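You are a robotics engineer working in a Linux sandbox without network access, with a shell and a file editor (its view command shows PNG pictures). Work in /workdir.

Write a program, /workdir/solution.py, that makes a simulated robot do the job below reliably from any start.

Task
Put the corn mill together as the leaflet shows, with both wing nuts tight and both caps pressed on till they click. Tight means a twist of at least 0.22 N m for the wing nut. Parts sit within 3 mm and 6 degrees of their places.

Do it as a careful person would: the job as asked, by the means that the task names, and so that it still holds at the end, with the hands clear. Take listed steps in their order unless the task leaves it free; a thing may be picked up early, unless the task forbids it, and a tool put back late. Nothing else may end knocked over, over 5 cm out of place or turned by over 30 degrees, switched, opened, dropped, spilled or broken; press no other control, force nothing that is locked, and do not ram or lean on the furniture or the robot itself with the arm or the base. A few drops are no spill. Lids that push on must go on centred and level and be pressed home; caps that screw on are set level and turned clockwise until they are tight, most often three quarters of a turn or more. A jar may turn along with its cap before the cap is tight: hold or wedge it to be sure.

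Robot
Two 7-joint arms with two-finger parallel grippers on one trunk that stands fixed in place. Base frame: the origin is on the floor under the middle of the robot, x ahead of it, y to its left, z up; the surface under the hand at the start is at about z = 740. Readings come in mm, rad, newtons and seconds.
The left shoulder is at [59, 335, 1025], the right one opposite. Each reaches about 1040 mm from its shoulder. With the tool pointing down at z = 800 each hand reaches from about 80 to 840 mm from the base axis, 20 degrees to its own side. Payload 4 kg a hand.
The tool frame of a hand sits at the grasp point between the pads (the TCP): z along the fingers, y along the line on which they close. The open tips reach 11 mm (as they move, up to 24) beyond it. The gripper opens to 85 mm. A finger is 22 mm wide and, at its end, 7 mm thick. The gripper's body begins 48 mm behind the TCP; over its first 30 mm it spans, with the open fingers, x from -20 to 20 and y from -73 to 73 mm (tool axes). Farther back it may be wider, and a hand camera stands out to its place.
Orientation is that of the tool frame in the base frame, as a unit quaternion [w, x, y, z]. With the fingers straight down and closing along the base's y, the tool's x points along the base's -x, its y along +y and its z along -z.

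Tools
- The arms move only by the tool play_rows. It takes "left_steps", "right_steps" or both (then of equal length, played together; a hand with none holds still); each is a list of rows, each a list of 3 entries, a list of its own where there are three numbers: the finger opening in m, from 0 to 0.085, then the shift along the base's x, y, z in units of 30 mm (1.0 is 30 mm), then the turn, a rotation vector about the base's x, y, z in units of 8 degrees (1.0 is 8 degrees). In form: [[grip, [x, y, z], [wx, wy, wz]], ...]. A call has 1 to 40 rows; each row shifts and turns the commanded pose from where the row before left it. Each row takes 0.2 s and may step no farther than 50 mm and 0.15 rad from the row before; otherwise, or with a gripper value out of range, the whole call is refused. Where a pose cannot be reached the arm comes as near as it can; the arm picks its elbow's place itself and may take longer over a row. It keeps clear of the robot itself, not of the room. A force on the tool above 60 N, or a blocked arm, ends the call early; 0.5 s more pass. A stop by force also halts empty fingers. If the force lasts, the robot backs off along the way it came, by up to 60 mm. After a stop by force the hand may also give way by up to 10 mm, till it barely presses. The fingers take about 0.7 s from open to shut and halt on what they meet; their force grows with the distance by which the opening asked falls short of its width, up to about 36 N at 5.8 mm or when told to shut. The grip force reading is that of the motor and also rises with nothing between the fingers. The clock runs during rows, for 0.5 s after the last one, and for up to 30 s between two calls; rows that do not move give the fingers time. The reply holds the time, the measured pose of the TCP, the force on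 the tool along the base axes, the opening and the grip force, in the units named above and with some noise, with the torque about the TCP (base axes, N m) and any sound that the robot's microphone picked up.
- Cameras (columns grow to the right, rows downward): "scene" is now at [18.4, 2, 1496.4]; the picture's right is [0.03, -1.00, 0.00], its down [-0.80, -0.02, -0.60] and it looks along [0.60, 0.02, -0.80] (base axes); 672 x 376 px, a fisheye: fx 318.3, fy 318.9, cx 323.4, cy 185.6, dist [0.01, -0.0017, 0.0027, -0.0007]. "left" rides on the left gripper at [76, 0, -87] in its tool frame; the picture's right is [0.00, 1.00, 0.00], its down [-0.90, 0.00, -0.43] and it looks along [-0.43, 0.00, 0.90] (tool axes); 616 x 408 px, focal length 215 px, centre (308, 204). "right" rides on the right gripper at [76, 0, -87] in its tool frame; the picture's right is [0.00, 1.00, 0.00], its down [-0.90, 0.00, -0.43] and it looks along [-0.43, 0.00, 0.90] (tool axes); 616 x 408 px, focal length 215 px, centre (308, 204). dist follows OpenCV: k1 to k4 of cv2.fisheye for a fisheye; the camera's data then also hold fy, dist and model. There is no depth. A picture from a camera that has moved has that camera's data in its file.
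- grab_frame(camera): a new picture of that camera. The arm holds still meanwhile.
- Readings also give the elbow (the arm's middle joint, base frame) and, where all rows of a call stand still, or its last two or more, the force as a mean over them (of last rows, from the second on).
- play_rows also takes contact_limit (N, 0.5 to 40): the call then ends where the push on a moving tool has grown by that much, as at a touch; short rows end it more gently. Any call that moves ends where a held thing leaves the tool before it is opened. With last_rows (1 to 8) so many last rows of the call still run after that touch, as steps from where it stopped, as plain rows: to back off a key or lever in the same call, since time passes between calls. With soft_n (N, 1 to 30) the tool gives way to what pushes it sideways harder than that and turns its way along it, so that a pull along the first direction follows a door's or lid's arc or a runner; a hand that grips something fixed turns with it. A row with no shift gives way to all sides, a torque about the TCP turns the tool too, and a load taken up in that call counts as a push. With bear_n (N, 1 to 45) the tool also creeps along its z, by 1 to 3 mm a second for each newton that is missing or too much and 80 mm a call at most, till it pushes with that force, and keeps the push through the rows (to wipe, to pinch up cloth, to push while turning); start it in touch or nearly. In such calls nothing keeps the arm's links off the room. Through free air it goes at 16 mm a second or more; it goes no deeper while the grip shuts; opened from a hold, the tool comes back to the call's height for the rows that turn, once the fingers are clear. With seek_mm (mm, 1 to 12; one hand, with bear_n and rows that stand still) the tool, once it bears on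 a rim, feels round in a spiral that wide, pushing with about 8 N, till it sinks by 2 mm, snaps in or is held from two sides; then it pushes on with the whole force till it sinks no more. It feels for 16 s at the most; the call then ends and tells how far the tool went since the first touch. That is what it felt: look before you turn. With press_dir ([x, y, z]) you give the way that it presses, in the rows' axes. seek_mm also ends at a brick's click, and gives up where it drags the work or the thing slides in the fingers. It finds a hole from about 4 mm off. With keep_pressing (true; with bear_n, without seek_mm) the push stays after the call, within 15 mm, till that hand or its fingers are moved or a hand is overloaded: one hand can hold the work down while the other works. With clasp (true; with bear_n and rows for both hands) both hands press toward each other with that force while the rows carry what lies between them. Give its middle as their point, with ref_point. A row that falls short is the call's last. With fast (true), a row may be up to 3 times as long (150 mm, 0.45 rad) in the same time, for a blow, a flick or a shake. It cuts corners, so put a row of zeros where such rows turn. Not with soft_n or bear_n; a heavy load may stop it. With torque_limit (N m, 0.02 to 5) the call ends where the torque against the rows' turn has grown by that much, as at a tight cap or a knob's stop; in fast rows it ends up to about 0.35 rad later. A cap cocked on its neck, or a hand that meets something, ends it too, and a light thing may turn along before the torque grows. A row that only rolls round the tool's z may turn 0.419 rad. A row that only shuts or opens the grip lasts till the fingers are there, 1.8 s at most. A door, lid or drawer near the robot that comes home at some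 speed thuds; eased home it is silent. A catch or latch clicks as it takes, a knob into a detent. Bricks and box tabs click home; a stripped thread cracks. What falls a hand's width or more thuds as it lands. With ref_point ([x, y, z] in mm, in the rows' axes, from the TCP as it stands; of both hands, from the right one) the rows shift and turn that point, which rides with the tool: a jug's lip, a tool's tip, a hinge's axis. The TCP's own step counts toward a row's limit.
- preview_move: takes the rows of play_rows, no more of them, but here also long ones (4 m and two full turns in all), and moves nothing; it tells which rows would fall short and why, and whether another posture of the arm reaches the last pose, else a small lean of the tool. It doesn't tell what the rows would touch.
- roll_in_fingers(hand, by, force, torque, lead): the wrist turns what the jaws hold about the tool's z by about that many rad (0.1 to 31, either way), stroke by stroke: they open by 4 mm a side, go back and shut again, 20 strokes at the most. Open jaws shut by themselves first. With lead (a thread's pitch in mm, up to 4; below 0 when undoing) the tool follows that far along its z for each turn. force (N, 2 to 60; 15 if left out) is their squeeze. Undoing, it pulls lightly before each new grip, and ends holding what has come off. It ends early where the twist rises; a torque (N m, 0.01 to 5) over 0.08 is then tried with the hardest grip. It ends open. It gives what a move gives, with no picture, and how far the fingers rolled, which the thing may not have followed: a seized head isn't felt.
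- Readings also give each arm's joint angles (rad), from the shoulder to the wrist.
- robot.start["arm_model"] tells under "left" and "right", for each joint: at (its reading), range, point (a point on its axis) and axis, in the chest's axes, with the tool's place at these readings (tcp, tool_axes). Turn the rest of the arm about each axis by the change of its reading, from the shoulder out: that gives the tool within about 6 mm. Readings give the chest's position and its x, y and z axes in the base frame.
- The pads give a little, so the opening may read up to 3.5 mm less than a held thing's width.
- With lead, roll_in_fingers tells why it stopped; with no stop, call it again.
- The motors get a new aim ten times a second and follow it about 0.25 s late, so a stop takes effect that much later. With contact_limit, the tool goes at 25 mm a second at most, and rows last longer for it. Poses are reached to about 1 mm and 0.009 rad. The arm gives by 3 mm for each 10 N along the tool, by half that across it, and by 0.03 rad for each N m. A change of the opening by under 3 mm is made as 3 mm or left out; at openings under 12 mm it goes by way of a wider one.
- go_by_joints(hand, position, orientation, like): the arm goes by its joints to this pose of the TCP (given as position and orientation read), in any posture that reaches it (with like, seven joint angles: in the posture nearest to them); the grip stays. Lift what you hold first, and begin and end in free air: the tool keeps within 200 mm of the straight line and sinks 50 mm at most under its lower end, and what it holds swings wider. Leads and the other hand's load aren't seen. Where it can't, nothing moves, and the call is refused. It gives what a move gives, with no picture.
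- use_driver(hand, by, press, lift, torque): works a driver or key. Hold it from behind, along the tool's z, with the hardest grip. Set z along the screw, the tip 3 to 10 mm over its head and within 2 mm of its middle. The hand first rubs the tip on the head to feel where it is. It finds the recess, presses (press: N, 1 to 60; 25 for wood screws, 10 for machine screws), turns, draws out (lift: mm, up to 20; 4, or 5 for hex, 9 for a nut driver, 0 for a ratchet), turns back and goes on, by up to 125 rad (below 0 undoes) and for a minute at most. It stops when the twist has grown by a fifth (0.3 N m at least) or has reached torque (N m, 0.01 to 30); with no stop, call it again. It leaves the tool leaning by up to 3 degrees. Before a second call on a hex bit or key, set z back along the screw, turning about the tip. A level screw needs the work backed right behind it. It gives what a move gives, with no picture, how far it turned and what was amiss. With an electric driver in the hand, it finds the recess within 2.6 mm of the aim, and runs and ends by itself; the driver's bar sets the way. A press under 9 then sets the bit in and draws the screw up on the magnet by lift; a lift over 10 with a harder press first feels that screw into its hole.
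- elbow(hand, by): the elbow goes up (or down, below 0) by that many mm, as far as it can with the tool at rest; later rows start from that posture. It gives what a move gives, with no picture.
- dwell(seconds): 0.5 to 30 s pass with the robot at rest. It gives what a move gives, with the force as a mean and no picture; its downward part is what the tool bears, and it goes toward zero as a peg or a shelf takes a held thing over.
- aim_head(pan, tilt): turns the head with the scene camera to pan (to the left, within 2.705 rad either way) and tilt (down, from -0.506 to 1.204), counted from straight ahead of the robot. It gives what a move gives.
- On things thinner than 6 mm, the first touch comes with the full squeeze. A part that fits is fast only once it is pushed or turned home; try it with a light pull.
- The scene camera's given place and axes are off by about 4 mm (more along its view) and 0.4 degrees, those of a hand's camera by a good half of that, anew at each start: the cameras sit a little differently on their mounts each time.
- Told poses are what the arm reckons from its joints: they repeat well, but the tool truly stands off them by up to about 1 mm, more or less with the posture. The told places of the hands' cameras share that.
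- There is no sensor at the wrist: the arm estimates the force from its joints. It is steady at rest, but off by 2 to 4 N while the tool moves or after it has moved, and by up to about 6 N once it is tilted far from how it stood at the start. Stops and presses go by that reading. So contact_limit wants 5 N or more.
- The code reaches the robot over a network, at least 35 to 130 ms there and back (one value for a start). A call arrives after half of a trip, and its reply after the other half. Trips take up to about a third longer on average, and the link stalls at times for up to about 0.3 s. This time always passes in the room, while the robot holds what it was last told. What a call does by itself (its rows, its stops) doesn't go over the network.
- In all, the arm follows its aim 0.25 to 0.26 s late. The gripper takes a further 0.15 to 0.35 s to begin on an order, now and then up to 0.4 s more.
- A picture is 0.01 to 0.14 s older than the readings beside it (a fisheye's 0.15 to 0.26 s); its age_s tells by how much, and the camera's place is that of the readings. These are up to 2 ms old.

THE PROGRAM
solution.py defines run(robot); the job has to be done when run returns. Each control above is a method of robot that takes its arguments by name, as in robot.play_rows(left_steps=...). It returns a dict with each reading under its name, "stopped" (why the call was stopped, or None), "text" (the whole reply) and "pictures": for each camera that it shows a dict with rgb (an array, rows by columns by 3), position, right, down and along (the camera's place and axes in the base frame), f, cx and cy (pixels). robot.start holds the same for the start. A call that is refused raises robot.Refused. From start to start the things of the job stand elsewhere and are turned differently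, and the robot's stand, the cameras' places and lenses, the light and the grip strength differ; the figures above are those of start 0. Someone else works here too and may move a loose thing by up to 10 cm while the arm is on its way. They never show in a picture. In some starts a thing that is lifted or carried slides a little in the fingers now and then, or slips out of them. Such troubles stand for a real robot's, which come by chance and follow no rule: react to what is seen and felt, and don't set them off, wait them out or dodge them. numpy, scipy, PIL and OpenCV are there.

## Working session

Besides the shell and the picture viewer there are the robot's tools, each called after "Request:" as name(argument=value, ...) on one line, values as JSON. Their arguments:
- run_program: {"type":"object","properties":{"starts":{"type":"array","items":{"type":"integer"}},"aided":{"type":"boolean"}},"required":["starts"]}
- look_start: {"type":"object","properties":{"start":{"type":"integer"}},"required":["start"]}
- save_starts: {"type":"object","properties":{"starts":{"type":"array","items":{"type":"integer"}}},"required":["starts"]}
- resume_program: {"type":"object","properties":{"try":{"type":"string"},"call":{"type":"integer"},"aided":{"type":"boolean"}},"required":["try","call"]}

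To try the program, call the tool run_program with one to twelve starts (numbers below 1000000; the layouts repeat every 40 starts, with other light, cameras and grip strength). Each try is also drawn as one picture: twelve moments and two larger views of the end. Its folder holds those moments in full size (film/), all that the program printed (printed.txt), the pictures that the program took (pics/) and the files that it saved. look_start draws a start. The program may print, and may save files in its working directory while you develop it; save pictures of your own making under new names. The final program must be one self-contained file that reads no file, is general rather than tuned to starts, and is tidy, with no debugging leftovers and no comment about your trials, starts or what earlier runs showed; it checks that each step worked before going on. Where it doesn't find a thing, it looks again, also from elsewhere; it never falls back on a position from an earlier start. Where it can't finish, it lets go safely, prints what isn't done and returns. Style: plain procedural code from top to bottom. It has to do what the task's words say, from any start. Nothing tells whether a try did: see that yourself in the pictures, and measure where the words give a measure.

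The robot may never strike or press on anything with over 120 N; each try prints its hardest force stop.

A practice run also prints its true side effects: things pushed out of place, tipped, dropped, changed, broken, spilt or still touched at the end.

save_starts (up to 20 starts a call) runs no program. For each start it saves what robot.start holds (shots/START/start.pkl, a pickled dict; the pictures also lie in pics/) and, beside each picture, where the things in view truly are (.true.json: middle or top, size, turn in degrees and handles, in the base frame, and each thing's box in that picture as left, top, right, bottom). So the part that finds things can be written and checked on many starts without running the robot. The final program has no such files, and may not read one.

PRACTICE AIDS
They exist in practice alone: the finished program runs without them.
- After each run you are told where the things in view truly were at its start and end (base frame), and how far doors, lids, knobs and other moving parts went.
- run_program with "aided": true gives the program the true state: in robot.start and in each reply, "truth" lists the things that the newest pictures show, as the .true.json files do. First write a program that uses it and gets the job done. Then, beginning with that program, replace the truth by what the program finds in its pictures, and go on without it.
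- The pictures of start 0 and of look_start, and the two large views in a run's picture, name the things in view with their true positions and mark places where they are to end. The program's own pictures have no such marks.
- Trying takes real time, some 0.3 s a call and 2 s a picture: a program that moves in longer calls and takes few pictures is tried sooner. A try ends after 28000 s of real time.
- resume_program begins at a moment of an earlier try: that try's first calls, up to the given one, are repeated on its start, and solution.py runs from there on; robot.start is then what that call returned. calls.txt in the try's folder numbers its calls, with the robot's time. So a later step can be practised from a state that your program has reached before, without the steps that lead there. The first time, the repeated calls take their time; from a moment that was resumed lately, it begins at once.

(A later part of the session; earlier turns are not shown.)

Request:
run_program(starts=[20,21,22,23,24,25,122,130,133,134,135,136])

```text
start 20: the program ran to its end; ended at 1537 s after 708 calls; force stops 0; side effects: none; picture: runs/045_start20/film.png
truly, at the start (base frame, mm): corn mill base middle [706.0, 89.0, 832.0], turned -96.0 degrees; masa pan middle [812.0, 462.0, 768.0], turned 171.0 degrees; furrowed bed stone middle [764.0, 281.0, 769.0], turned -96.0 degrees; bronze bush middle [627.0, 202.0, 760.0], turned -57.0 degrees; bronze bush middle [600.0, 135.0, 760.0], turned -96.0 degrees; steel spindle middle [738.0, -86.0, 822.0], turned -96.0 degrees; runner stone middle [604.0, 509.0, 769.0], turned 106.0 degrees; feed worm middle [595.0, 80.0, 765.0], turned -96.0 degrees; corn hopper middle [606.0, 290.0, 780.0], turned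 -96.0 degrees; spacer tube middle [732.0, -145.0, 811.0], turned -96.0 degrees; spacer tube middle [727.0, -200.0, 811.0], turned -96.0 degrees; bridge bar middle [535.0, 86.0, 762.0], turned -96.0 degrees; washer middle [516.0, -93.0, 758.0], turned -96.0 degrees; washer middle [511.0, -143.0, 758.0], turned -96.0 degrees; crank arm middle [650.0, -160.0, 788.0], turned -96.0 degrees; wooden crank grip middle [524.0, -278.0, 772.0], turned 126.0 degrees
truly, at the end (base frame, mm): corn mill base middle [706.0, 89.0, 832.0], turned -96.0 degrees; masa pan middle [707.0, 88.0, 784.0], turned 172.0 degrees; furrowed bed stone middle [706.0, 89.0, 793.0], turned -96.0 degrees; bronze bush middle [706.0, 89.0, 810.0], turned -66.0 degrees; bronze bush middle [707.0, 90.0, 896.0], turned -111.0 degrees; runner stone middle [707.0, 90.0, 817.0], turned 174.0 degrees; feed worm middle [707.0, 89.0, 852.0], turned -81.0 degrees; corn hopper middle [706.0, 90.0, 852.0], turned -108.0 degrees; spacer tube middle [717.0, 187.0, 827.0], turned -97.0 degrees; spacer tube middle [696.0, -8.0, 827.0], turned -97.0 degrees; bridge bar middle [707.0, 89.0, 893.0], turned -96.0 degrees; crank arm middle [706.0, 72.0, 948.0], turned -96.0 degrees; wooden crank grip middle [699.0, 0.0, 954.0], turned 165.0 degrees; wing nut middle [717.0, 186.0, 909.0], turned 110.0 degrees; wing nut middle [696.0, -9.0, 909.0], turned 15.0 degrees; black spindle cap middle [708.0, 89.0, 941.0], turned 150.0 degrees
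END

start 21: the program ran to its end; ended at 2025 s after 909 calls; force stops 0; side effects: none; picture: runs/045_start21/film.png
truly, at the start (base frame, mm): corn mill base middle [581.0, 21.0, 832.0], turned -90.0 degrees; masa pan middle [659.0, 390.0, 768.0], turned 22.0 degrees; furrowed bed stone middle [619.0, 218.0, 769.0], turned -90.0 degrees; bronze bush middle [494.0, 192.0, 760.0], turned 156.0 degrees; bronze bush middle [471.0, 56.0, 760.0], turned -90.0 degrees; steel spindle middle [630.0, -149.0, 822.0], turned -90.0 degrees; runner stone middle [473.0, 436.0, 769.0], turned 15.0 degrees; feed worm middle [471.0, 1.0, 765.0], turned -90.0 degrees; corn hopper middle [380.0, 216.0, 780.0], turned 54.0 degrees; spacer tube middle [630.0, -209.0, 811.0], turned -90.0 degrees; spacer tube middle [630.0, -264.0, 811.0], turned -90.0 degrees; bridge bar middle [411.0, 1.0, 762.0], turned -90.0 degrees; washer middle [410.0, -179.0, 758.0], turned -90.0 degrees; washer middle [410.0, -229.0, 758.0], turned -90.0 degrees; crank arm middle [446.0, -404.0, 788.0], turned 179.0 degrees; wooden crank grip middle [713.0, -267.0, 752.0], turned -90.0 degrees
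truly, at the end (base frame, mm): corn mill base middle [580.0, 21.0, 832.0], turned -90.0 degrees; masa pan middle [581.0, 21.0, 784.0], turned 36.0 degrees; furrowed bed stone middle [580.0, 21.0, 793.0], turned -86.0 degrees; runner stone middle [581.0, 21.0, 817.0], turned -84.0 degrees; feed worm middle [581.0, 21.0, 853.0], turned -84.0 degrees; corn hopper middle [581.0, 22.0, 852.0], turned 59.0 degrees; spacer tube middle [581.0, -77.0, 827.0], turned -90.0 degrees; spacer tube middle [580.0, 119.0, 827.0], turned -105.0 degrees; bridge bar middle [580.0, 21.0, 893.0], turned -90.0 degrees; crank arm middle [446.0, -404.0, 788.0], turned 179.0 degrees; wooden crank grip middle [713.0, -267.0, 752.0], turned -90.0 degrees; wing nut middle [499.0, -298.0, 760.0], turned -83.0 degrees; wing nut middle [545.0, -354.0, 760.0], turned 50.0 degrees; black spindle cap middle [459.0, -121.0, 760.0], turned -2.0 degrees; cream drying board middle [521.0, 21.0, 753.0], turned -90.0 degrees
Trying again: the bed stone slipped out of the fingers.
Trying again: the washer slipped out of the fingers.
Trying again: the washer slipped out of the fingers.
Trying again: the black cap cannot be set down.
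Trying again: the washer is not to be found.
Trying again: the washer is not to be found.
  raise Trouble(f'the {kind} is not to be found')
<run_path>.Trouble: the washer is not to be found

start 22: the program ran to its end; ended at 2066 s after 939 calls; force stops 0; side effects: none; picture: runs/045_start22/film.png
truly, at the start (base frame, mm): corn mill base middle [567.0, 22.0, 832.0], turned -90.0 degrees; masa pan middle [551.0, 424.0, 768.0], turned -136.0 degrees; furrowed bed stone middle [547.0, 227.0, 769.0], turned 5.0 degrees; bronze bush middle [474.0, -7.0, 760.0], turned 41.0 degrees; bronze bush middle [457.0, 205.0, 760.0], turned -72.0 degrees; steel spindle middle [583.0, -159.0, 822.0], turned -90.0 degrees; runner stone middle [377.0, 342.0, 769.0], turned -90.0 degrees; feed worm middle [424.0, -8.0, 765.0], turned -90.0 degrees; corn hopper middle [330.0, 190.0, 780.0], turned -13.0 degrees; spacer tube middle [583.0, -219.0, 811.0], turned -90.0 degrees; spacer tube middle [583.0, -274.0, 811.0], turned -90.0 degrees; bridge bar middle [364.0, -8.0, 762.0], turned -90.0 degrees; washer middle [363.0, -188.0, 758.0], turned -90.0 degrees; washer middle [363.0, -238.0, 758.0], turned -90.0 degrees; crank arm middle [503.0, -241.0, 788.0], turned -90.0 degrees; wooden crank grip middle [439.0, -279.0, 772.0], turned 129.0 degrees
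truly, at the end (base frame, mm): corn mill base middle [567.0, 23.0, 832.0], turned -90.0 degrees; masa pan middle [567.0, 22.0, 784.0], turned -122.0 degrees; furrowed bed stone middle [567.0, 23.0, 793.0], turned 3.0 degrees; bronze bush middle [566.0, 23.0, 896.0], turned -75.0 degrees; runner stone middle [567.0, 23.0, 817.0], turned 0.0 degrees; feed worm middle [567.0, 23.0, 852.0], turned -121.0 degrees; corn hopper middle [567.0, 23.0, 852.0], turned -12.0 degrees; spacer tube middle [567.0, 121.0, 827.0], turned -105.0 degrees; spacer tube middle [566.0, -75.0, 827.0], turned -89.0 degrees; bridge bar middle [566.0, 23.0, 893.0], turned -90.0 degrees; crank arm middle [567.0, 6.0, 948.0], turned -89.0 degrees; wooden crank grip middle [568.0, -66.0, 954.0], turned 129.0 degrees; wing nut middle [567.0, 121.0, 909.0], turned 152.0 degrees; wing nut middle [567.0, -75.0, 909.0], turned -12.0 degrees; black spindle cap middle [566.0, 24.0, 940.0], turned -30.0 degrees; blue grip cap middle [568.0, -66.0, 985.0], turned -107.0 degrees
Trying again: the tube does not go down.
Trying again: the wing nut slipped out of the fingers.
END

start 23: the program ran to its end; ended at 1525 s after 704 calls; force stops 0; side effects: none; picture: runs/045_start23/film.png
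truly, at the start (base frame, mm): corn mill base middle [503.0, 199.0, 832.0], turned -86.0 degrees; masa pan middle [559.0, 602.0, 768.0], turned 24.0 degrees; furrowed bed stone middle [526.0, 398.0, 769.0], turned -86.0 degrees; bronze bush middle [387.0, 275.0, 760.0], turned -86.0 degrees; bronze bush middle [391.0, 226.0, 760.0], turned -86.0 degrees; steel spindle middle [566.0, 33.0, 822.0], turned -86.0 degrees; runner stone middle [318.0, 583.0, 769.0], turned 105.0 degrees; feed worm middle [418.0, 157.0, 765.0], turned 12.0 degrees; corn hopper middle [331.0, 378.0, 780.0], turned -116.0 degrees; spacer tube middle [570.0, -27.0, 811.0], turned -86.0 degrees; spacer tube middle [574.0, -81.0, 811.0], turned -86.0 degrees; bridge bar middle [335.0, 166.0, 762.0], turned -86.0 degrees; washer middle [348.0, -13.0, 758.0], turned -86.0 degrees; washer middle [352.0, -63.0, 758.0], turned -86.0 degrees; crank arm middle [492.0, -56.0, 788.0], turned -86.0 degrees; wooden crank grip middle [665.0, -181.0, 752.0], turned 95.0 degrees
truly, at the end (base frame, mm): corn mill base middle [503.0, 199.0, 832.0], turned -86.0 degrees; masa pan middle [503.0, 200.0, 784.0], turned -35.0 degrees; furrowed bed stone middle [503.0, 200.0, 793.0], turned -85.0 degrees; bronze bush middle [502.0, 199.0, 896.0], turned -53.0 degrees; bronze bush middle [503.0, 200.0, 810.0], turned -85.0 degrees; runner stone middle [502.0, 200.0, 817.0], turned 99.0 degrees; feed worm middle [502.0, 200.0, 852.0], turned 22.0 degrees; corn hopper middle [502.0, 200.0, 852.0], turned -117.0 degrees; spacer tube middle [496.0, 297.0, 827.0], turned -71.0 degrees; spacer tube middle [510.0, 102.0, 827.0], turned -87.0 degrees; bridge bar middle [503.0, 200.0, 893.0], turned -86.0 degrees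; crank arm middle [504.0, 182.0, 947.0], turned -84.0 degrees; wooden crank grip middle [511.0, 110.0, 953.0], turned -115.0 degrees; wing nut middle [496.0, 297.0, 909.0], turned 24.0 degrees; wing nut middle [510.0, 101.0, 909.0], turned -91.0 degrees; black spindle cap middle [502.0, 199.0, 941.0], turned -21.0 degrees
END

start 24: the program ran to its end; ended at 1448 s after 702 calls; force stops 0; side effects: none; picture: runs/045_start24/film.png
truly, at the start (base frame, mm): corn mill base middle [578.0, 60.0, 832.0], turned -85.0 degrees; masa pan middle [573.0, 467.0, 768.0], turned 144.0 degrees; furrowed bed stone middle [598.0, 260.0, 769.0], turned -85.0 degrees; bronze bush middle [523.0, 241.0, 760.0], turned -113.0 degrees; bronze bush middle [465.0, 86.0, 760.0], turned -85.0 degrees; steel spindle middle [642.0, -105.0, 822.0], turned -85.0 degrees; runner stone middle [390.0, 408.0, 769.0], turned 119.0 degrees; feed worm middle [470.0, 31.0, 765.0], turned -85.0 degrees; corn hopper middle [373.0, 223.0, 780.0], turned -118.0 degrees; spacer tube middle [648.0, -164.0, 811.0], turned -85.0 degrees; spacer tube middle [652.0, -219.0, 811.0], turned -85.0 degrees; bridge bar middle [410.0, 26.0, 762.0], turned -85.0 degrees; washer middle [426.0, -154.0, 758.0], turned -85.0 degrees; washer middle [430.0, -203.0, 758.0], turned -85.0 degrees; crank arm middle [570.0, -194.0, 788.0], turned -85.0 degrees; wooden crank grip middle [513.0, -242.0, 772.0], turned -129.0 degrees
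truly, at the end (base frame, mm): corn mill base middle [578.0, 61.0, 832.0], turned -85.0 degrees; masa pan middle [578.0, 61.0, 784.0], turned 143.0 degrees; furrowed bed stone middle [578.0, 61.0, 793.0], turned -82.0 degrees; bronze bush middle [578.0, 61.0, 896.0], turned -83.0 degrees; runner stone middle [578.0, 61.0, 817.0], turned 5.0 degrees; feed worm middle [578.0, 61.0, 852.0], turned -67.0 degrees; corn hopper middle [578.0, 61.0, 852.0], turned -150.0 degrees; spacer tube middle [586.0, -37.0, 827.0], turned -85.0 degrees; spacer tube middle [569.0, 159.0, 827.0], turned -117.0 degrees; bridge bar middle [578.0, 61.0, 893.0], turned 95.0 degrees; crank arm middle [580.0, 43.0, 948.0], turned -83.0 degrees; wooden crank grip middle [589.0, -27.0, 954.0], turned -140.0 degrees; wing nut middle [569.0, 158.0, 909.0], turned 53.0 degrees; wing nut middle [586.0, -37.0, 909.0], turned -94.0 degrees; black spindle cap middle [578.0, 61.0, 941.0], turned 127.0 degrees; blue grip cap middle [589.0, -28.0, 985.0], turned 149.0 degrees
Trying again: the pan slipped out of the fingers.
END

start 25: the program ran to its end; ended at 1504 s after 771 calls; force stops 0; side effects: none; picture: runs/045_start25/film.png
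truly, at the start (base frame, mm): corn mill base middle [532.0, -30.0, 832.0], turned -93.0 degrees; masa pan middle [607.0, 326.0, 768.0], turned 17.0 degrees; furrowed bed stone middle [578.0, 166.0, 769.0], turned -93.0 degrees; bronze bush middle [433.0, 72.0, 760.0], turned 172.0 degrees; bronze bush middle [423.0, 10.0, 760.0], turned -93.0 degrees; steel spindle middle [574.0, -202.0, 822.0], turned -93.0 degrees; runner stone middle [357.0, 374.0, 769.0], turned -49.0 degrees; feed worm middle [421.0, -45.0, 765.0], turned -93.0 degrees; corn hopper middle [420.0, 166.0, 780.0], turned -93.0 degrees; spacer tube middle [571.0, -262.0, 811.0], turned -93.0 degrees; spacer tube middle [569.0, -316.0, 811.0], turned -93.0 degrees; bridge bar middle [361.0, -42.0, 762.0], turned -93.0 degrees; washer middle [353.0, -222.0, 758.0], turned -93.0 degrees; washer middle [351.0, -272.0, 758.0], turned -93.0 degrees; crank arm middle [490.0, -281.0, 788.0], turned -93.0 degrees; wooden crank grip middle [445.0, -282.0, 772.0], turned 65.0 degrees
truly, at the end (base frame, mm): corn mill base middle [532.0, -30.0, 832.0], turned -93.0 degrees; masa pan middle [533.0, -30.0, 784.0], turned 21.0 degrees; furrowed bed stone middle [532.0, -30.0, 793.0], turned -89.0 degrees; bronze bush middle [531.0, -30.0, 896.0], turned -91.0 degrees; runner stone middle [531.0, -30.0, 817.0], turned 179.0 degrees; feed worm middle [531.0, -30.0, 852.0], turned -107.0 degrees; corn hopper middle [532.0, -30.0, 852.0], turned -122.0 degrees; spacer tube middle [536.0, 68.0, 827.0], turned -105.0 degrees; spacer tube middle [528.0, -128.0, 827.0], turned -90.0 degrees; bridge bar middle [531.0, -30.0, 893.0], turned -93.0 degrees; crank arm middle [530.0, -48.0, 947.0], turned -91.0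 degrees; wooden crank grip middle [528.0, -120.0, 953.0], turned 57.0 degrees; wing nut middle [536.0, 68.0, 909.0], turned -72.0 degrees; wing nut middle [527.0, -127.0, 909.0], turned -101.0 degrees; black spindle cap middle [531.0, -30.0, 941.0], turned 60.0 degrees; blue grip cap middle [528.0, -120.0, 984.0], turned 166.0 degrees
END

start 122: the program ran to its end; ended at 1514 s after 710 calls; force stops 0; side effects: none; picture: runs/045_start122/film.png
truly, at the start (base frame, mm): corn mill base middle [519.0, 127.0, 832.0], turned -85.0 degrees; masa pan middle [533.0, 506.0, 768.0], turned -87.0 degrees; furrowed bed stone middle [513.0, 329.0, 769.0], turned 123.0 degrees; bronze bush middle [402.0, 202.0, 760.0], turned -85.0 degrees; bronze bush middle [406.0, 152.0, 760.0], turned -85.0 degrees; steel spindle middle [583.0, -39.0, 822.0], turned -85.0 degrees; runner stone middle [321.0, 499.0, 769.0], turned -145.0 degrees; feed worm middle [403.0, 75.0, 765.0], turned 31.0 degrees; corn hopper middle [343.0, 321.0, 780.0], turned -120.0 degrees; spacer tube middle [588.0, -98.0, 811.0], turned -85.0 degrees; spacer tube middle [593.0, -153.0, 811.0], turned -85.0 degrees; bridge bar middle [351.0, 92.0, 762.0], turned -85.0 degrees; washer middle [366.0, -87.0, 758.0], turned -85.0 degrees; washer middle [370.0, -137.0, 758.0], turned -85.0 degrees; crank arm middle [510.0, -128.0, 788.0], turned -85.0 degrees; wooden crank grip middle [626.0, -236.0, 772.0], turned 94.0 degrees
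truly, at the end (base frame, mm): corn mill base middle [519.0, 127.0, 832.0], turned -85.0 degrees; masa pan middle [520.0, 127.0, 784.0], turned -143.0 degrees; furrowed bed stone middle [519.0, 127.0, 793.0], turned 98.0 degrees; bronze bush middle [519.0, 127.0, 896.0], turned -85.0 degrees; runner stone middle [519.0, 127.0, 817.0], turned 5.0 degrees; feed worm middle [518.0, 127.0, 852.0], turned 80.0 degrees; corn hopper middle [519.0, 128.0, 852.0], turned 85.0 degrees; spacer tube middle [511.0, 224.0, 827.0], turned -100.0 degrees; spacer tube middle [527.0, 29.0, 827.0], turned -85.0 degrees; bridge bar middle [519.0, 128.0, 893.0], turned 95.0 degrees; crank arm middle [520.0, 109.0, 948.0], turned -85.0 degrees; wooden crank grip middle [526.0, 38.0, 953.0], turned 94.0 degrees; wing nut middle [527.0, 29.0, 909.0], turned -127.0 degrees; wing nut middle [511.0, 224.0, 909.0], turned 54.0 degrees; black spindle cap middle [518.0, 127.0, 941.0], turned 46.0 degrees; blue grip cap middle [526.0, 37.0, 984.0], turned 136.0 degrees
END

start 130: the program ran to its end; ended at 1688 s after 826 calls; force stops 0; side effects: none; picture: runs/045_start130/film.png
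truly, at the start (base frame, mm): corn mill base middle [572.0, 56.0, 832.0], turned -97.0 degrees; masa pan middle [696.0, 452.0, 768.0], turned -57.0 degrees; furrowed bed stone middle [595.0, 262.0, 769.0], turned 71.0 degrees; bronze bush middle [472.0, 154.0, 760.0], turned -97.0 degrees; bronze bush middle [467.0, 104.0, 760.0], turned -97.0 degrees; steel spindle middle [602.0, -118.0, 822.0], turned -97.0 degrees; runner stone middle [502.0, 424.0, 769.0], turned 1.0 degrees; feed worm middle [460.0, 49.0, 765.0], turned -97.0 degrees; corn hopper middle [451.0, 254.0, 780.0], turned 89.0 degrees; spacer tube middle [595.0, -178.0, 811.0], turned -97.0 degrees; spacer tube middle [589.0, -232.0, 811.0], turned -97.0 degrees; bridge bar middle [401.0, 56.0, 762.0], turned -97.0 degrees; washer middle [380.0, -123.0, 758.0], turned -97.0 degrees; washer middle [374.0, -172.0, 758.0], turned -97.0 degrees; crank arm middle [513.0, -191.0, 788.0], turned -97.0 degrees; wooden crank grip middle [437.0, -286.0, 772.0], turned -143.0 degrees
truly, at the end (base frame, mm): corn mill base middle [572.0, 56.0, 832.0], turned -97.0 degrees; masa pan middle [573.0, 56.0, 784.0], turned -53.0 degrees; furrowed bed stone middle [572.0, 56.0, 793.0], turned 87.0 degrees; bronze bush middle [572.0, 57.0, 896.0], turned -95.0 degrees; runner stone middle [572.0, 57.0, 817.0], turned -97.0 degrees; feed worm middle [572.0, 57.0, 852.0], turned -90.0 degrees; corn hopper middle [573.0, 56.0, 852.0], turned 85.0 degrees; spacer tube middle [583.0, 154.0, 827.0], turned -98.0 degrees; spacer tube middle [560.0, -41.0, 827.0], turned -99.0 degrees; bridge bar middle [571.0, 56.0, 893.0], turned -97.0 degrees; crank arm middle [570.0, 39.0, 948.0], turned -95.0 degrees; wooden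 crank grip middle [563.0, -32.0, 953.0], turned -144.0 degrees; wing nut middle [560.0, -41.0, 909.0], turned -40.0 degrees; wing nut middle [583.0, 154.0, 909.0], turned 158.0 degrees; black spindle cap middle [572.0, 57.0, 940.0], turned -174.0 degrees
Trying again: the hopper slipped out of the fingers.
Trying again: the wing nut slipped out of the fingers.
Trying again: the black cap slipped out of the fingers.
END

start 133: the program ran to its end; ended at 2214 s after 940 calls; force stops 0; side effects: none; picture: runs/045_start133/film.png
truly, at the start (base frame, mm): corn mill base middle [606.0, 47.0, 832.0], turned 93.0 degrees; masa pan middle [682.0, 447.0, 768.0], turned 52.0 degrees; furrowed bed stone middle [619.0, 259.0, 769.0], turned -92.0 degrees; bronze bush middle [504.0, 154.0, 760.0], turned -60.0 degrees; bronze bush middle [500.0, 216.0, 760.0], turned -52.0 degrees; steel spindle middle [619.0, -109.0, 822.0], turned -92.0 degrees; runner stone middle [501.0, 437.0, 769.0], turned -175.0 degrees; feed worm middle [463.0, 69.0, 765.0], turned 70.0 degrees; corn hopper middle [417.0, 297.0, 780.0], turned -176.0 degrees; spacer tube middle [618.0, -169.0, 811.0], turned -92.0 degrees; spacer tube middle [616.0, -224.0, 811.0], turned -92.0 degrees; bridge bar middle [405.0, 49.0, 762.0], turned -92.0 degrees; washer middle [399.0, -131.0, 758.0], turned -92.0 degrees; washer middle [397.0, -181.0, 758.0], turned -92.0 degrees; crank arm middle [537.0, -189.0, 788.0], turned -92.0 degrees; wooden crank grip middle [517.0, -314.0, 772.0], turned 144.0 degrees
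truly, at the end (base frame, mm): corn mill base middle [606.0, 47.0, 832.0], turned 93.0 degrees; masa pan middle [606.0, 48.0, 784.0], turned 63.0 degrees; furrowed bed stone middle [606.0, 47.0, 793.0], turned -89.0 degrees; bronze bush middle [606.0, 47.0, 896.0], turned -42.0 degrees; steel spindle middle [606.0, 47.0, 870.0], turned -86.0 degrees; runner stone middle [606.0, 47.0, 817.0], turned -86.0 degrees; feed worm middle [606.0, 47.0, 852.0], turned 57.0 degrees; corn hopper middle [606.0, 47.0, 852.0], turned 154.0 degrees; spacer tube middle [601.0, 144.0, 827.0], turned -104.0 degrees; spacer tube middle [612.0, -51.0, 827.0], turned -88.0 degrees; bridge bar middle [606.0, 48.0, 893.0], turned 93.0 degrees; washer middle [611.0, -51.0, 899.0], turned -104.0 degrees; crank arm middle [607.0, 30.0, 948.0], turned -86.0 degrees; wooden crank grip middle [612.0, -42.0, 954.0], turned 137.0 degrees; wing nut middle [611.0, -51.0, 909.0], turned 169.0 degrees; wing nut middle [601.0, 145.0, 909.0], turned 35.0 degrees
Trying again: the bush slipped out of the fingers.
Trying again: the tube does not go down.
Trying again: no hand can bring the wing nut to its place.
END

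start 134: the program ran to its end; ended at 1653 s after 737 calls; force stops 0; side effects: none; picture: runs/045_start134/film.png
truly, at the start (base frame, mm): corn mill base middle [667.0, 54.0, 832.0], turned -96.0 degrees; masa pan middle [713.0, 461.0, 768.0], turned -112.0 degrees; furrowed bed stone middle [726.0, 246.0, 769.0], turned -96.0 degrees; bronze bush middle [567.0, 151.0, 760.0], turned -96.0 degrees; bronze bush middle [562.0, 101.0, 760.0], turned -96.0 degrees; steel spindle middle [699.0, -120.0, 822.0], turned -96.0 degrees; runner stone middle [534.0, 432.0, 769.0], turned 22.0 degrees; feed worm middle [556.0, 46.0, 765.0], turned -96.0 degrees; corn hopper middle [533.0, 263.0, 780.0], turned -4.0 degrees; spacer tube middle [692.0, -180.0, 811.0], turned -96.0 degrees; spacer tube middle [686.0, -235.0, 811.0], turned -96.0 degrees; bridge bar middle [496.0, 53.0, 762.0], turned -96.0 degrees; washer middle [477.0, -126.0, 758.0], turned -96.0 degrees; washer middle [471.0, -176.0, 758.0], turned -96.0 degrees; crank arm middle [610.0, -194.0, 788.0], turned -96.0 degrees; wooden crank grip middle [576.0, -309.0, 772.0], turned 100.0 degrees
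truly, at the end (base frame, mm): corn mill base middle [667.0, 56.0, 832.0], turned -96.0 degrees; masa pan middle [667.0, 55.0, 784.0], turned -111.0 degrees; furrowed bed stone middle [668.0, 56.0, 793.0], turned -93.0 degrees; bronze bush middle [667.0, 56.0, 810.0], turned -107.0 degrees; bronze bush middle [668.0, 55.0, 896.0], turned -88.0 degrees; runner stone middle [667.0, 56.0, 817.0], turned 85.0 degrees; feed worm middle [667.0, 56.0, 852.0], turned -80.0 degrees; corn hopper middle [668.0, 55.0, 852.0], turned -38.0 degrees; spacer tube middle [678.0, 154.0, 827.0], turned -98.0 degrees; spacer tube middle [658.0, -41.0, 827.0], turned -97.0 degrees; bridge bar middle [668.0, 56.0, 893.0], turned -96.0 degrees; crank arm middle [666.0, 38.0, 948.0], turned -95.0 degrees; wooden crank grip middle [660.0, -34.0, 953.0], turned 59.0 degrees; wing nut middle [677.0, 153.0, 909.0], turned -7.0 degrees; wing nut middle [658.0, -42.0, 909.0], turned -88.0 degrees; black spindle cap middle [668.0, 55.0, 941.0], turned -151.0 degrees
Trying again: the tube does not go down.
Trying again: the crank slipped out of the fingers.
END

start 135: the program ran to its end; ended at 1341 s after 653 calls; force stops 0; side effects: none; picture: runs/045_start135/film.png
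truly, at the start (base frame, mm): corn mill base middle [518.0, 102.0, 832.0], turned -85.0 degrees; masa pan middle [544.0, 478.0, 768.0], turned -127.0 degrees; furrowed bed stone middle [538.0, 301.0, 769.0], turned -85.0 degrees; bronze bush middle [401.0, 176.0, 760.0], turned -85.0 degrees; bronze bush middle [405.0, 127.0, 760.0], turned -85.0 degrees; steel spindle middle [583.0, -63.0, 822.0], turned -85.0 degrees; runner stone middle [316.0, 493.0, 769.0], turned -22.0 degrees; feed worm middle [410.0, 72.0, 765.0], turned -85.0 degrees; corn hopper middle [382.0, 280.0, 780.0], turned -85.0 degrees; spacer tube middle [588.0, -123.0, 811.0], turned -85.0 degrees; spacer tube middle [593.0, -178.0, 811.0], turned -85.0 degrees; bridge bar middle [350.0, 67.0, 762.0], turned -85.0 degrees; washer middle [366.0, -113.0, 758.0], turned -85.0 degrees; washer middle [371.0, -163.0, 758.0], turned -85.0 degrees; crank arm middle [510.0, -153.0, 788.0], turned -85.0 degrees; wooden crank grip middle [577.0, -223.0, 772.0], turned 143.0 degrees
truly, at the end (base frame, mm): corn mill base middle [518.0, 102.0, 832.0], turned -85.0 degrees; masa pan middle [519.0, 102.0, 784.0], turned 164.0 degrees; furrowed bed stone middle [518.0, 102.0, 793.0], turned -82.0 degrees; bronze bush middle [517.0, 102.0, 896.0], turned -83.0 degrees; steel spindle middle [517.0, 102.0, 870.0], turned -83.0 degrees; runner stone middle [517.0, 102.0, 817.0], turned -174.0 degrees; feed worm middle [517.0, 102.0, 852.0], turned -68.0 degrees; corn hopper middle [517.0, 103.0, 852.0], turned -137.0 degrees; spacer tube middle [510.0, 199.0, 827.0], turned -85.0 degrees; spacer tube middle [526.0, 4.0, 827.0], turned -86.0 degrees; bridge bar middle [517.0, 102.0, 893.0], turned -85.0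 degrees; crank arm middle [519.0, 84.0, 948.0], turned -83.0 degrees; wooden crank grip middle [527.0, 13.0, 953.0], turned 128.0 degrees; wing nut middle [509.0, 199.0, 909.0], turned 118.0 degrees; wing nut middle [526.0, 4.0, 909.0], turned 152.0 degrees; black spindle cap middle [517.0, 102.0, 940.0], turned -4.0 degrees
END

start 136: the program ran to its end; ended at 1485 s after 716 calls; force stops 0; side effects: none; picture: runs/045_start136/film.png
truly, at the start (base frame, mm): corn mill base middle [580.0, 97.0, 832.0], turned -88.0 degrees; masa pan middle [597.0, 484.0, 768.0], turned 80.0 degrees; furrowed bed stone middle [631.0, 315.0, 769.0], turned -174.0 degrees; bronze bush middle [468.0, 178.0, 760.0], turned -88.0 degrees; bronze bush middle [469.0, 128.0, 760.0], turned -88.0 degrees; steel spindle middle [635.0, -72.0, 822.0], turned -88.0 degrees; runner stone middle [422.0, 495.0, 769.0], turned 149.0 degrees; feed worm middle [471.0, 73.0, 765.0], turned -88.0 degrees; corn hopper middle [454.0, 283.0, 780.0], turned -88.0 degrees; spacer tube middle [637.0, -132.0, 811.0], turned -88.0 degrees; spacer tube middle [639.0, -187.0, 811.0], turned -88.0 degrees; bridge bar middle [411.0, 72.0, 762.0], turned -88.0 degrees; washer middle [416.0, -108.0, 758.0], turned -88.0 degrees; washer middle [418.0, -158.0, 758.0], turned -88.0 degrees; crank arm middle [558.0, -157.0, 788.0], turned -88.0 degrees; wooden crank grip middle [588.0, -265.0, 772.0], turned -169.0 degrees
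truly, at the end (base frame, mm): corn mill base middle [580.0, 97.0, 832.0], turned -88.0 degrees; masa pan middle [580.0, 97.0, 784.0], turned 47.0 degrees; furrowed bed stone middle [580.0, 97.0, 793.0], turned 179.0 degrees; bronze bush middle [580.0, 98.0, 810.0], turned -68.0 degrees; bronze bush middle [580.0, 97.0, 896.0], turned -73.0 degrees; runner stone middle [580.0, 98.0, 817.0], turned 2.0 degrees; feed worm middle [580.0, 97.0, 852.0], turned -102.0 degrees; corn hopper middle [581.0, 98.0, 852.0], turned -86.0 degrees; spacer tube middle [577.0, 195.0, 827.0], turned -86.0 degrees; spacer tube middle [583.0, -1.0, 827.0], turned -86.0 degrees; bridge bar middle [580.0, 98.0, 893.0], turned -88.0 degrees; crank arm middle [581.0, 80.0, 948.0], turned -88.0 degrees; wooden crank grip middle [583.0, 8.0, 954.0], turned -173.0 degrees; wing nut middle [577.0, 195.0, 909.0], turned 87.0 degrees; wing nut middle [583.0, -1.0, 909.0], turned -159.0 degrees; black spindle cap middle [580.0, 98.0, 940.0], turned 175.0 degrees
END
```

```bash
cd /workdir/dev; ls; ls /workdir; wc -l src/*; W=170 ./st 045_start21 11 80
```

```text
ba.py
bias.py
build.py
cases.py
cases027.pkl
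core.py
cv.py
dbg.py
dims.py
drops.py
ed.py
kin.py
lg
lib0.py
meas.py
mont.py
slid.py
src
src_021
src_023
src_024
src_026
src_027
src_034
src_037
src_041
src_045
st
stats.py
t1.py
t10.py
t11.py
t12.py
t13.py
t14.py
t15.py
t16.py
t17.py
t18.py
t2.py
t3.py
t4.py
t5.py
t6.py
t7.py
t8.py
t9.py
t_drop.py
t_main.py
t_small.py
t_survey.py
t_x.py
things1.pkl
tr.py
tune.py
vw.py
zc.py
dev
pics
runs
shots
solution.py
start0
   312 src/10_parts.py
   216 src/20_fit.py
   297 src/30_find.py
   127 src/35_stray.py
   357 src/40_arm.py
   126 src/50_survey.py
    72 src/55_seek.py
   514 src/60_pick.py
   362 src/70_fit_on.py
   188 src/80_fasten.py
   138 src/90_job.py
  2709 total
== step 11 washer call 315 t 636.5
   plan washer 7.718 (right 16 179.9 10 0 36) <582.4 118.7 898.5 yaw -105.3>
   plan washer 7.482 (right 16 179.9 10 0 36) <582.4 118.7 898.5 yaw -105.3>
   sight washer [101] 1.22 [0.71] <410.0 -229.1 757.0> [-0.67 0.29 0. ]
      askew washer 1.074 1.076 0.2624 <410.1 -229.1 757.1 yaw 0.0 tilt 1.3>
   sight washer [101, 102] 1.07 [0.71 0.54] <410.0 -229.1 757.0> [-0.03 -0.01 0. ]
   gripped washer 103 15.9 moved [-0.05 -0.32 -0. ] held [ 3.77 1.04 20.25] 0.49
== step 11h washer call 325 t 652.2
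   load 104 slide 0.5 gain 0 
   measured base 104 [-0.82 0.13 0. ] <581.2 20.8 750.0 yaw -90.3> 0.37
   post [-0.65 -0.07] 0.48
    #329 661.9 r cont=9 [582.2 118.8 932.2] yaw 74.5 F [0.8 0.5 0.9] Tz 0.1 gap 14.9 | STOP11: force
   lower 148.5 -> 161.6 [0.14 0.26]
    #330 664.1 r cont=9 [582.2 119.1 931.4] yaw 74.5 F [1. 0.7 1. ] Tz 0.13 gap 14.9 | STOP8: force
   lower 148.5 -> 160.8 [0.06 0.6 ]
   load 105 slide 3 gain 0.12 
    #332 666.5 r bear=10 seek=4 [582.3 119.9 927.6] yaw 74.7 F [0.6 1.7 1.9] Tz 0.11 gap 8.9 | went: [-0.1, 0.8, -3.7] / STOP3: the held thing left the tool
TROUBLE the washer slipped out of the fingers 106
== step 11 washer call 334 t 668.9
      on guide 0.2686 <579.7 118.5 914.9 yaw -90.3>
   seek washer [581.06 120.15 750. ] [107, 108, 109] (1.049 <581.8 102.4 897.9 yaw -6.1 tilt 1.5>) (0.2686 <579.7 118.5 914.9 yaw -90.3>)
      on guide 0.2287 <578.3 116.6 903.9 yaw -90.3>
      closer [110, 111, 112] 0 <573.8 94.4 750.0> 1.285 <581.8 102.1 898.4 yaw 145.9 tilt 1.8>
   plan washer 9.003 (left 16 -0.09723 -10 0 36) <581.1 118.7 898.5 yaw -75.3>
   plan washer 10.24 (left 16 124 12 1.442 36) <410.3 -229.7 757.0 yaw -120.0>
   plan washer 10.05 (left 16 -56.04 -12 -1.442 36) <410.5 -69.7 757.0 yaw 60.0>
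   plan washer 10.05 (left 16 124 12 1.442 36) <410.8 70.3 757.0 yaw 60.0>
   sight washer [113] 1.6 [0.93] <581.6 102.4 898.4 yaw 145.9 tilt 1.8> [-0.24 0.28 0. ]
      askew washer 1.411 1.419 0.8464 <581.8 102.5 897.7 yaw 145.9 tilt 1.1>
   sight washer [113, 114] 1.41 [0.93 0.71] <581.7 102.3 898.4 yaw 145.9 tilt 1.8> [ 0.11 -0.13 0. ]
    #359 727.9 l bear=6 keep=True [582.4 97.9 923.8] yaw 89.9 F [ 0.3 -0.1 6.6] Tz 0.28 gap 23.5 | 
    #360 729.7 l bear=6 keep=True [584. 98.1 923.9] yaw 90.1 F [ 4.3 -1.5 5.6] Tz 0.2 gap 17.6 | 
    #361 730.9 l bear=6 keep=True [584.3 97.9 925.8] yaw 90.0 F [-1.1 -1. 1.2] Tz 0.13 gap 14.3 | STOP1: the held thing left the tool
    #362 732.8 l bear=6 keep=True [585.7 97.5 925.6] yaw 90.1 F [ 0.6 -0.5 7.6] Tz 0.09 gap 11.9 | 
   nip 11.9
   left 115 1.283 <583.1 102.1 898.4 yaw 145.9 tilt 1.8>
    #367 739.3 l bear=6 keep=True [584. 97.6 923.6] yaw 90.1 F [-0.7 0.3 5.8] Tz 0.08 gap 24.3 | 
    #368 741.7 l bear=6 keep=True [585. 97.6 923.4] yaw 89.7 F [ 3. -0.9 6.2] Tz 0.23 gap 18.9 | 
    #369 743.5 l bear=6 keep=True [584.4 97. 924.1] yaw 89.8 F [ 1.1 -0.6 5.9] Tz 0.16 gap 14.3 | 
    #370 745.3 l bear=6 keep=True [584.3 97.1 924.1] yaw 89.7 F [ 1.3 -1.2 6.5] Tz 0.15 gap 14.3 | 
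   nip 14.3
   gripped washer 116 14.3 moved [ 0.96 -0.43 -0.02] held [-10.5 0.32 23.94] 0.48
    #373 749.4 l  [514.7 33.6 970.6] yaw 56.7 F [ 1.3 -0.1 1.5] Tz 0.08 gap 5.7 | heard: thud / STOP7: the held thing left the tool
TROUBLE the washer slipped out of the fingers 117
== step 11 washer call 375 t 751
      on guide 0.2696 <579.4 117.5 898.5 yaw -90.3>
   seek washer [519.97 41.97 750. ] [118, 119, 120] (0.2696 <579.4 117.5 898.5 yaw -90.3>) (0.149 <551.0 73.8 770.2 yaw -16.3 tilt 1.0>)
   seek washer [430.68 20.28 750. ] [121, 122, 123] (0.2445 <411.6 16.0 754.1 yaw 89.1 tilt 28.5>)
      on guide 0.2365 <578.1 116.1 900.9 yaw -90.3>
   seek washer [620.68 19.95 750. ] [124, 125, 126] (0.2784 <684.5 -14.9 749.8 yaw 137.6 tilt 0.9>) (0.2365 <578.1 116.1 900.9 yaw -90.3>)
   seek washer [431. 210.28 750. ] [127, 128, 129] (0.1572 <414.4 234.5 754.1 yaw 45.3 tilt 29.2>) (0.1358 <333.0 178.7 744.0 yaw 91.7 tilt 29.8>)
      on guide 0.05933 <577.3 121.4 900.6 yaw -90.3>
   seek washer [621. 209.95 750. ] [130, 131, 132] (0.1814 <676.4 211.8 756.0 yaw -46.8 tilt 29.4>) (0.1722 <632.4 236.1 751.4 yaw 3.4 tilt 6.2>)
   seek washer [ 430.35 -169.72 750. ] [133, 134, 135] (0.8013 <548.2 -120.0 767.5 yaw -102.9 tilt 29.3>) (0.7079 <471.2 0.9 750.0>)
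      closer [136, 137, 138] 0 <549.8 -121.9 750.0> 0.8939 <549.8 -118.1 764.5 yaw -168.3 tilt 9.8>
   plan washer 7.699 (right 16 179.9 10 0 36) <581.1 118.7 898.5 yaw -105.3>
   plan washer 9.861 (right 16 615 30 0.9808 36) <410.3 -229.7 757.0 yaw -75.0>
   sight washer [139] 1.21 [0.7] <547.2 -122.2 764.5 yaw -168.3 tilt 9.8> [-2.55 -4.13 0. ]
      askew washer 1.077 0.6976 2.189 <550.1 -121.7 766.2 yaw -168.3 tilt 10.9>
   sight washer [139, 140] 1.08 [0.64 0.61] <549.2 -121.7 764.5 yaw -168.3 tilt 9.8> [1.95 0.5 0. ]
    #437 897.8 r bear=6 keep=True [ 549.2 -120.7 783.3] yaw 86.8 F [-1.4 2.5 0.9] Tz 0.01 gap 23.5 | 
    #438 899.8 r bear=6 keep=True [ 549.5 -120.4 780.3] yaw 86.9 F [-2.9 2.1 6.3] Tz -0.04 gap 20.5 | 
    #439 901.2 r bear=6 keep=True [ 549.5 -120.4 780.3] yaw 86.9 F [-2.9 2.1 6.2] Tz -0.03 gap 20.5 | 
    #440 902.6 r bear=6 keep=True [ 549.5 -120.4 780.3] yaw 86.9 F [-1.4 2.8 5.6] Tz -0.04 gap 20.5 | 
   nip 20.5
   left 141 1.189 <546.6 -123.9 764.5 yaw -168.3 tilt 9.8>
    #445 908.7 r bear=6 keep=True [ 546.8 -122.9 785.5] yaw 86.5 F [-0.6 2.2 1.6] Tz 0.1 gap 23.5 | 
    #446 910.3 r bear=6 keep=True [ 547. -122.8 784.2] yaw 86.4 F [-1.6 1.8 5.8] Tz 0.09 gap 20.5 | 
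    #447 911.7 r bear=6 keep=True [ 547. -122.8 784.2] yaw 86.4 F [-1.5 1.7 5.6] Tz 0.09 gap 20.5 | 
    #448 913.1 r bear=6 keep=True [ 546.9 -122.8 784.2] yaw 86.4 F [0. 2.3 5.3] Tz 0.09 gap 20.5 | 
   nip 20.5
   left 142 1.086 <542.4 -123.5 764.5 yaw -168.3 tilt 9.8>
    #453 919.5 r bear=6 keep=True [ 541.7 -122.1 779.6] yaw 86.9 F [-2. 3.7 0. ] Tz -0.06 gap 23.5 | 
    #454 921.5 r bear=6 keep=True [ 541.7 -121.9 776.7] yaw 86.9 F [-3.7 2.1 6.1] Tz -0.02 gap 20.5 | 
    #455 922.9 r bear=6 keep=True [ 541.7 -121.9 776.7] yaw 86.9 F [-3.6 2.3 6.3] Tz -0.03 gap 20.5 | 
    #456 924.4 r bear=6 keep=True [ 541.8 -121.9 776.6] yaw 86.9 F [-3.4 2.3 6.4] Tz -0.03 gap 20.5 | 
   nip 20.5
   left 143 1.113 <539.6 -123.3 764.5 yaw -168.3 tilt 9.8>
    #461 930.3 r bear=6 keep=True [ 539.7 -122.4 780.2] yaw 86.5 F [-1.6 0.8 -0.8] Tz 0.12 gap 23.5 | 
    #462 932.3 r bear=6 keep=True [ 539.7 -122. 777.4] yaw 86.5 F [-2.7 0.1 5.4] Tz 0.05 gap 20.5 | 
```

```bash
cd /workdir/dev; W=170 ./st 045_start21 11 200 | tail -n +81 | grep -v '^    #' | head -70; ls ../runs/045_start21 | head
```

```text
   nip 20.5
   left 144 1.083 <537.4 -123.3 764.5 yaw -168.3 tilt 9.8>
   nip 20.5
   left 145 0.9364 <535.3 -120.3 764.5 yaw -168.3 tilt 9.8>
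   missed washer 35.6 [-13.51 1.33 0.23] 146
   plan washer 7.699 (right 16 179.9 10 0 36) <581.1 118.7 898.5 yaw -105.3>
   plan washer 12.03 (left 16 570 22 1.186 36) <410.3 -229.7 757.0 yaw -30.0>
   plan washer 11.32 (left 16 570 22 1.186 36) <410.5 -69.7 757.0 yaw 150.0>
   plan washer 11.52 (left 16 570 22 1.186 36) <410.8 70.3 757.0 yaw -30.0>
   sight washer [147] 1.14 [0.66] <533.7 -118.5 764.5 yaw -168.3 tilt 9.8> [-1.63 1.81 0. ]
      askew washer 0.8777 0.8148 0.9224 <536.2 -118.5 764.6 yaw -168.3 tilt 14.9>
   sight washer [147, 148] 0.88 [0.59 0.43] <535.9 -118.5 764.5 yaw -168.3 tilt 9.8> [2.17 0.01 0. ]
   nip 20.5
   left 149 0.688 <538.4 -119.9 764.5 yaw -168.3 tilt 9.8>
   nip 20.5
   left 150 0.3815 <540.3 -119.9 764.5 yaw -168.3 tilt 9.8>
   missed washer 36.5 [ 2.68 -1.58 8.12] 151
   seek washer [ 538.41 -119.8 750. ] [152, 153, 154] (0.9835 <535.5 -118.6 750.0>)
      closer [155, 156, 157] 1.07 <535.4 -118.5 750.0> 1.07 <535.4 -118.5 750.0 yaw 0.0 tilt 0.0>
   plan washer 7.699 (right 16 179.9 10 0 36) <581.1 118.7 898.5 yaw -105.3>
   plan washer inf None None
   plan washer inf None None
   plan washer inf None None
   plan black cap 3.962 (right 20.8 89.9 20 0 40.8) <420.7 20.3 750.0 yaw -150.0>
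   sight black cap [158] 0.18 [0.14] <542.2 -112.9 765.0 yaw 180.0 tilt 180.0> [-8.45 8.25 15. ]
   seek black cap [ 550.64 -121.17 750. ] [159, 160, 161] (0.733 <537.0 -120.4 764.1 yaw -63.5 tilt 174.0>)
      closer [162, 163, 164] 1.177 <536.6 -120.6 750.0> 0.7565 <536.7 -120.4 764.2 yaw -13.2 tilt 173.8>
   plan washer 7.699 (right 16 179.9 10 0 36) <581.1 118.7 898.5 yaw -105.3>
   plan washer inf None None
   plan washer inf None None
   plan washer inf None None
   plan black cap inf None None
   plan black cap inf None None
   plan black cap inf None None
   plan black cap inf None None
   plan black cap inf None None
   plan black cap inf None None
   plan black cap inf None None
   plan black cap inf None None
   plan black cap 19.49 (right 20.8 90 38 0 40.8) <420.7 27.8 760.1 yaw 0.0 tilt 90.0>
   plan black cap inf None None
   plan black cap inf None None
   plan black cap inf None None
   plan black cap inf None None
   plan black cap inf None None
   plan black cap inf None None
   plan black cap inf None None
   plan black cap inf None None
   plan black cap inf None None
   plan black cap 19.03 (right 20.8 270 -45 0 40.8) <420.7 27.8 760.1 yaw 0.0 tilt 90.0>
   plan black cap 10.71 (right 20.8 90 38 0 40.8) <420.7 27.8 760.1 yaw 0.0 tilt 90.0>
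   plan black cap 13.14 (right 20.8 270 -52 0 40.8) <420.9 132.8 760.1 yaw 180.0 tilt 90.0>
   plan black cap 23.78 (right 20.8 270 -52 0 40.8) <420.9 132.8 760.1 yaw 180.0 tilt 90.0>
   plan black cap 12.17 (left 20.8 90 20 -1.6 40.8) <420.9 132.8 760.1 yaw 180.0 tilt 90.0>
   plan black cap 13.26 (left 20.8 90 20 -1.6 40.8) <420.9 132.8 760.1 yaw 180.0 tilt 90.0>
   plan black cap inf None None
   plan black cap inf None None
   plan black cap inf None None
   plan black cap inf None None
   plan black cap inf None None
   plan black cap inf None None
   plan black cap inf None None
   plan black cap 22.31 (right 20.8 270 -45 0 40.8) <420.9 132.8 760.1 yaw 180.0 tilt 90.0>
   plan black cap inf None None
   plan black cap inf None None
   plan black cap inf None None
   plan black cap inf None None
   plan black cap inf None None
   plan black cap inf None None
   plan black cap inf None None
arm.txt
calls.txt
ck0.pkl
ck0h.pkl
ck1.pkl
ck10.pkl
ck10h.pkl
ck11.pkl
ck11_2.pkl
ck11_3.pkl
```

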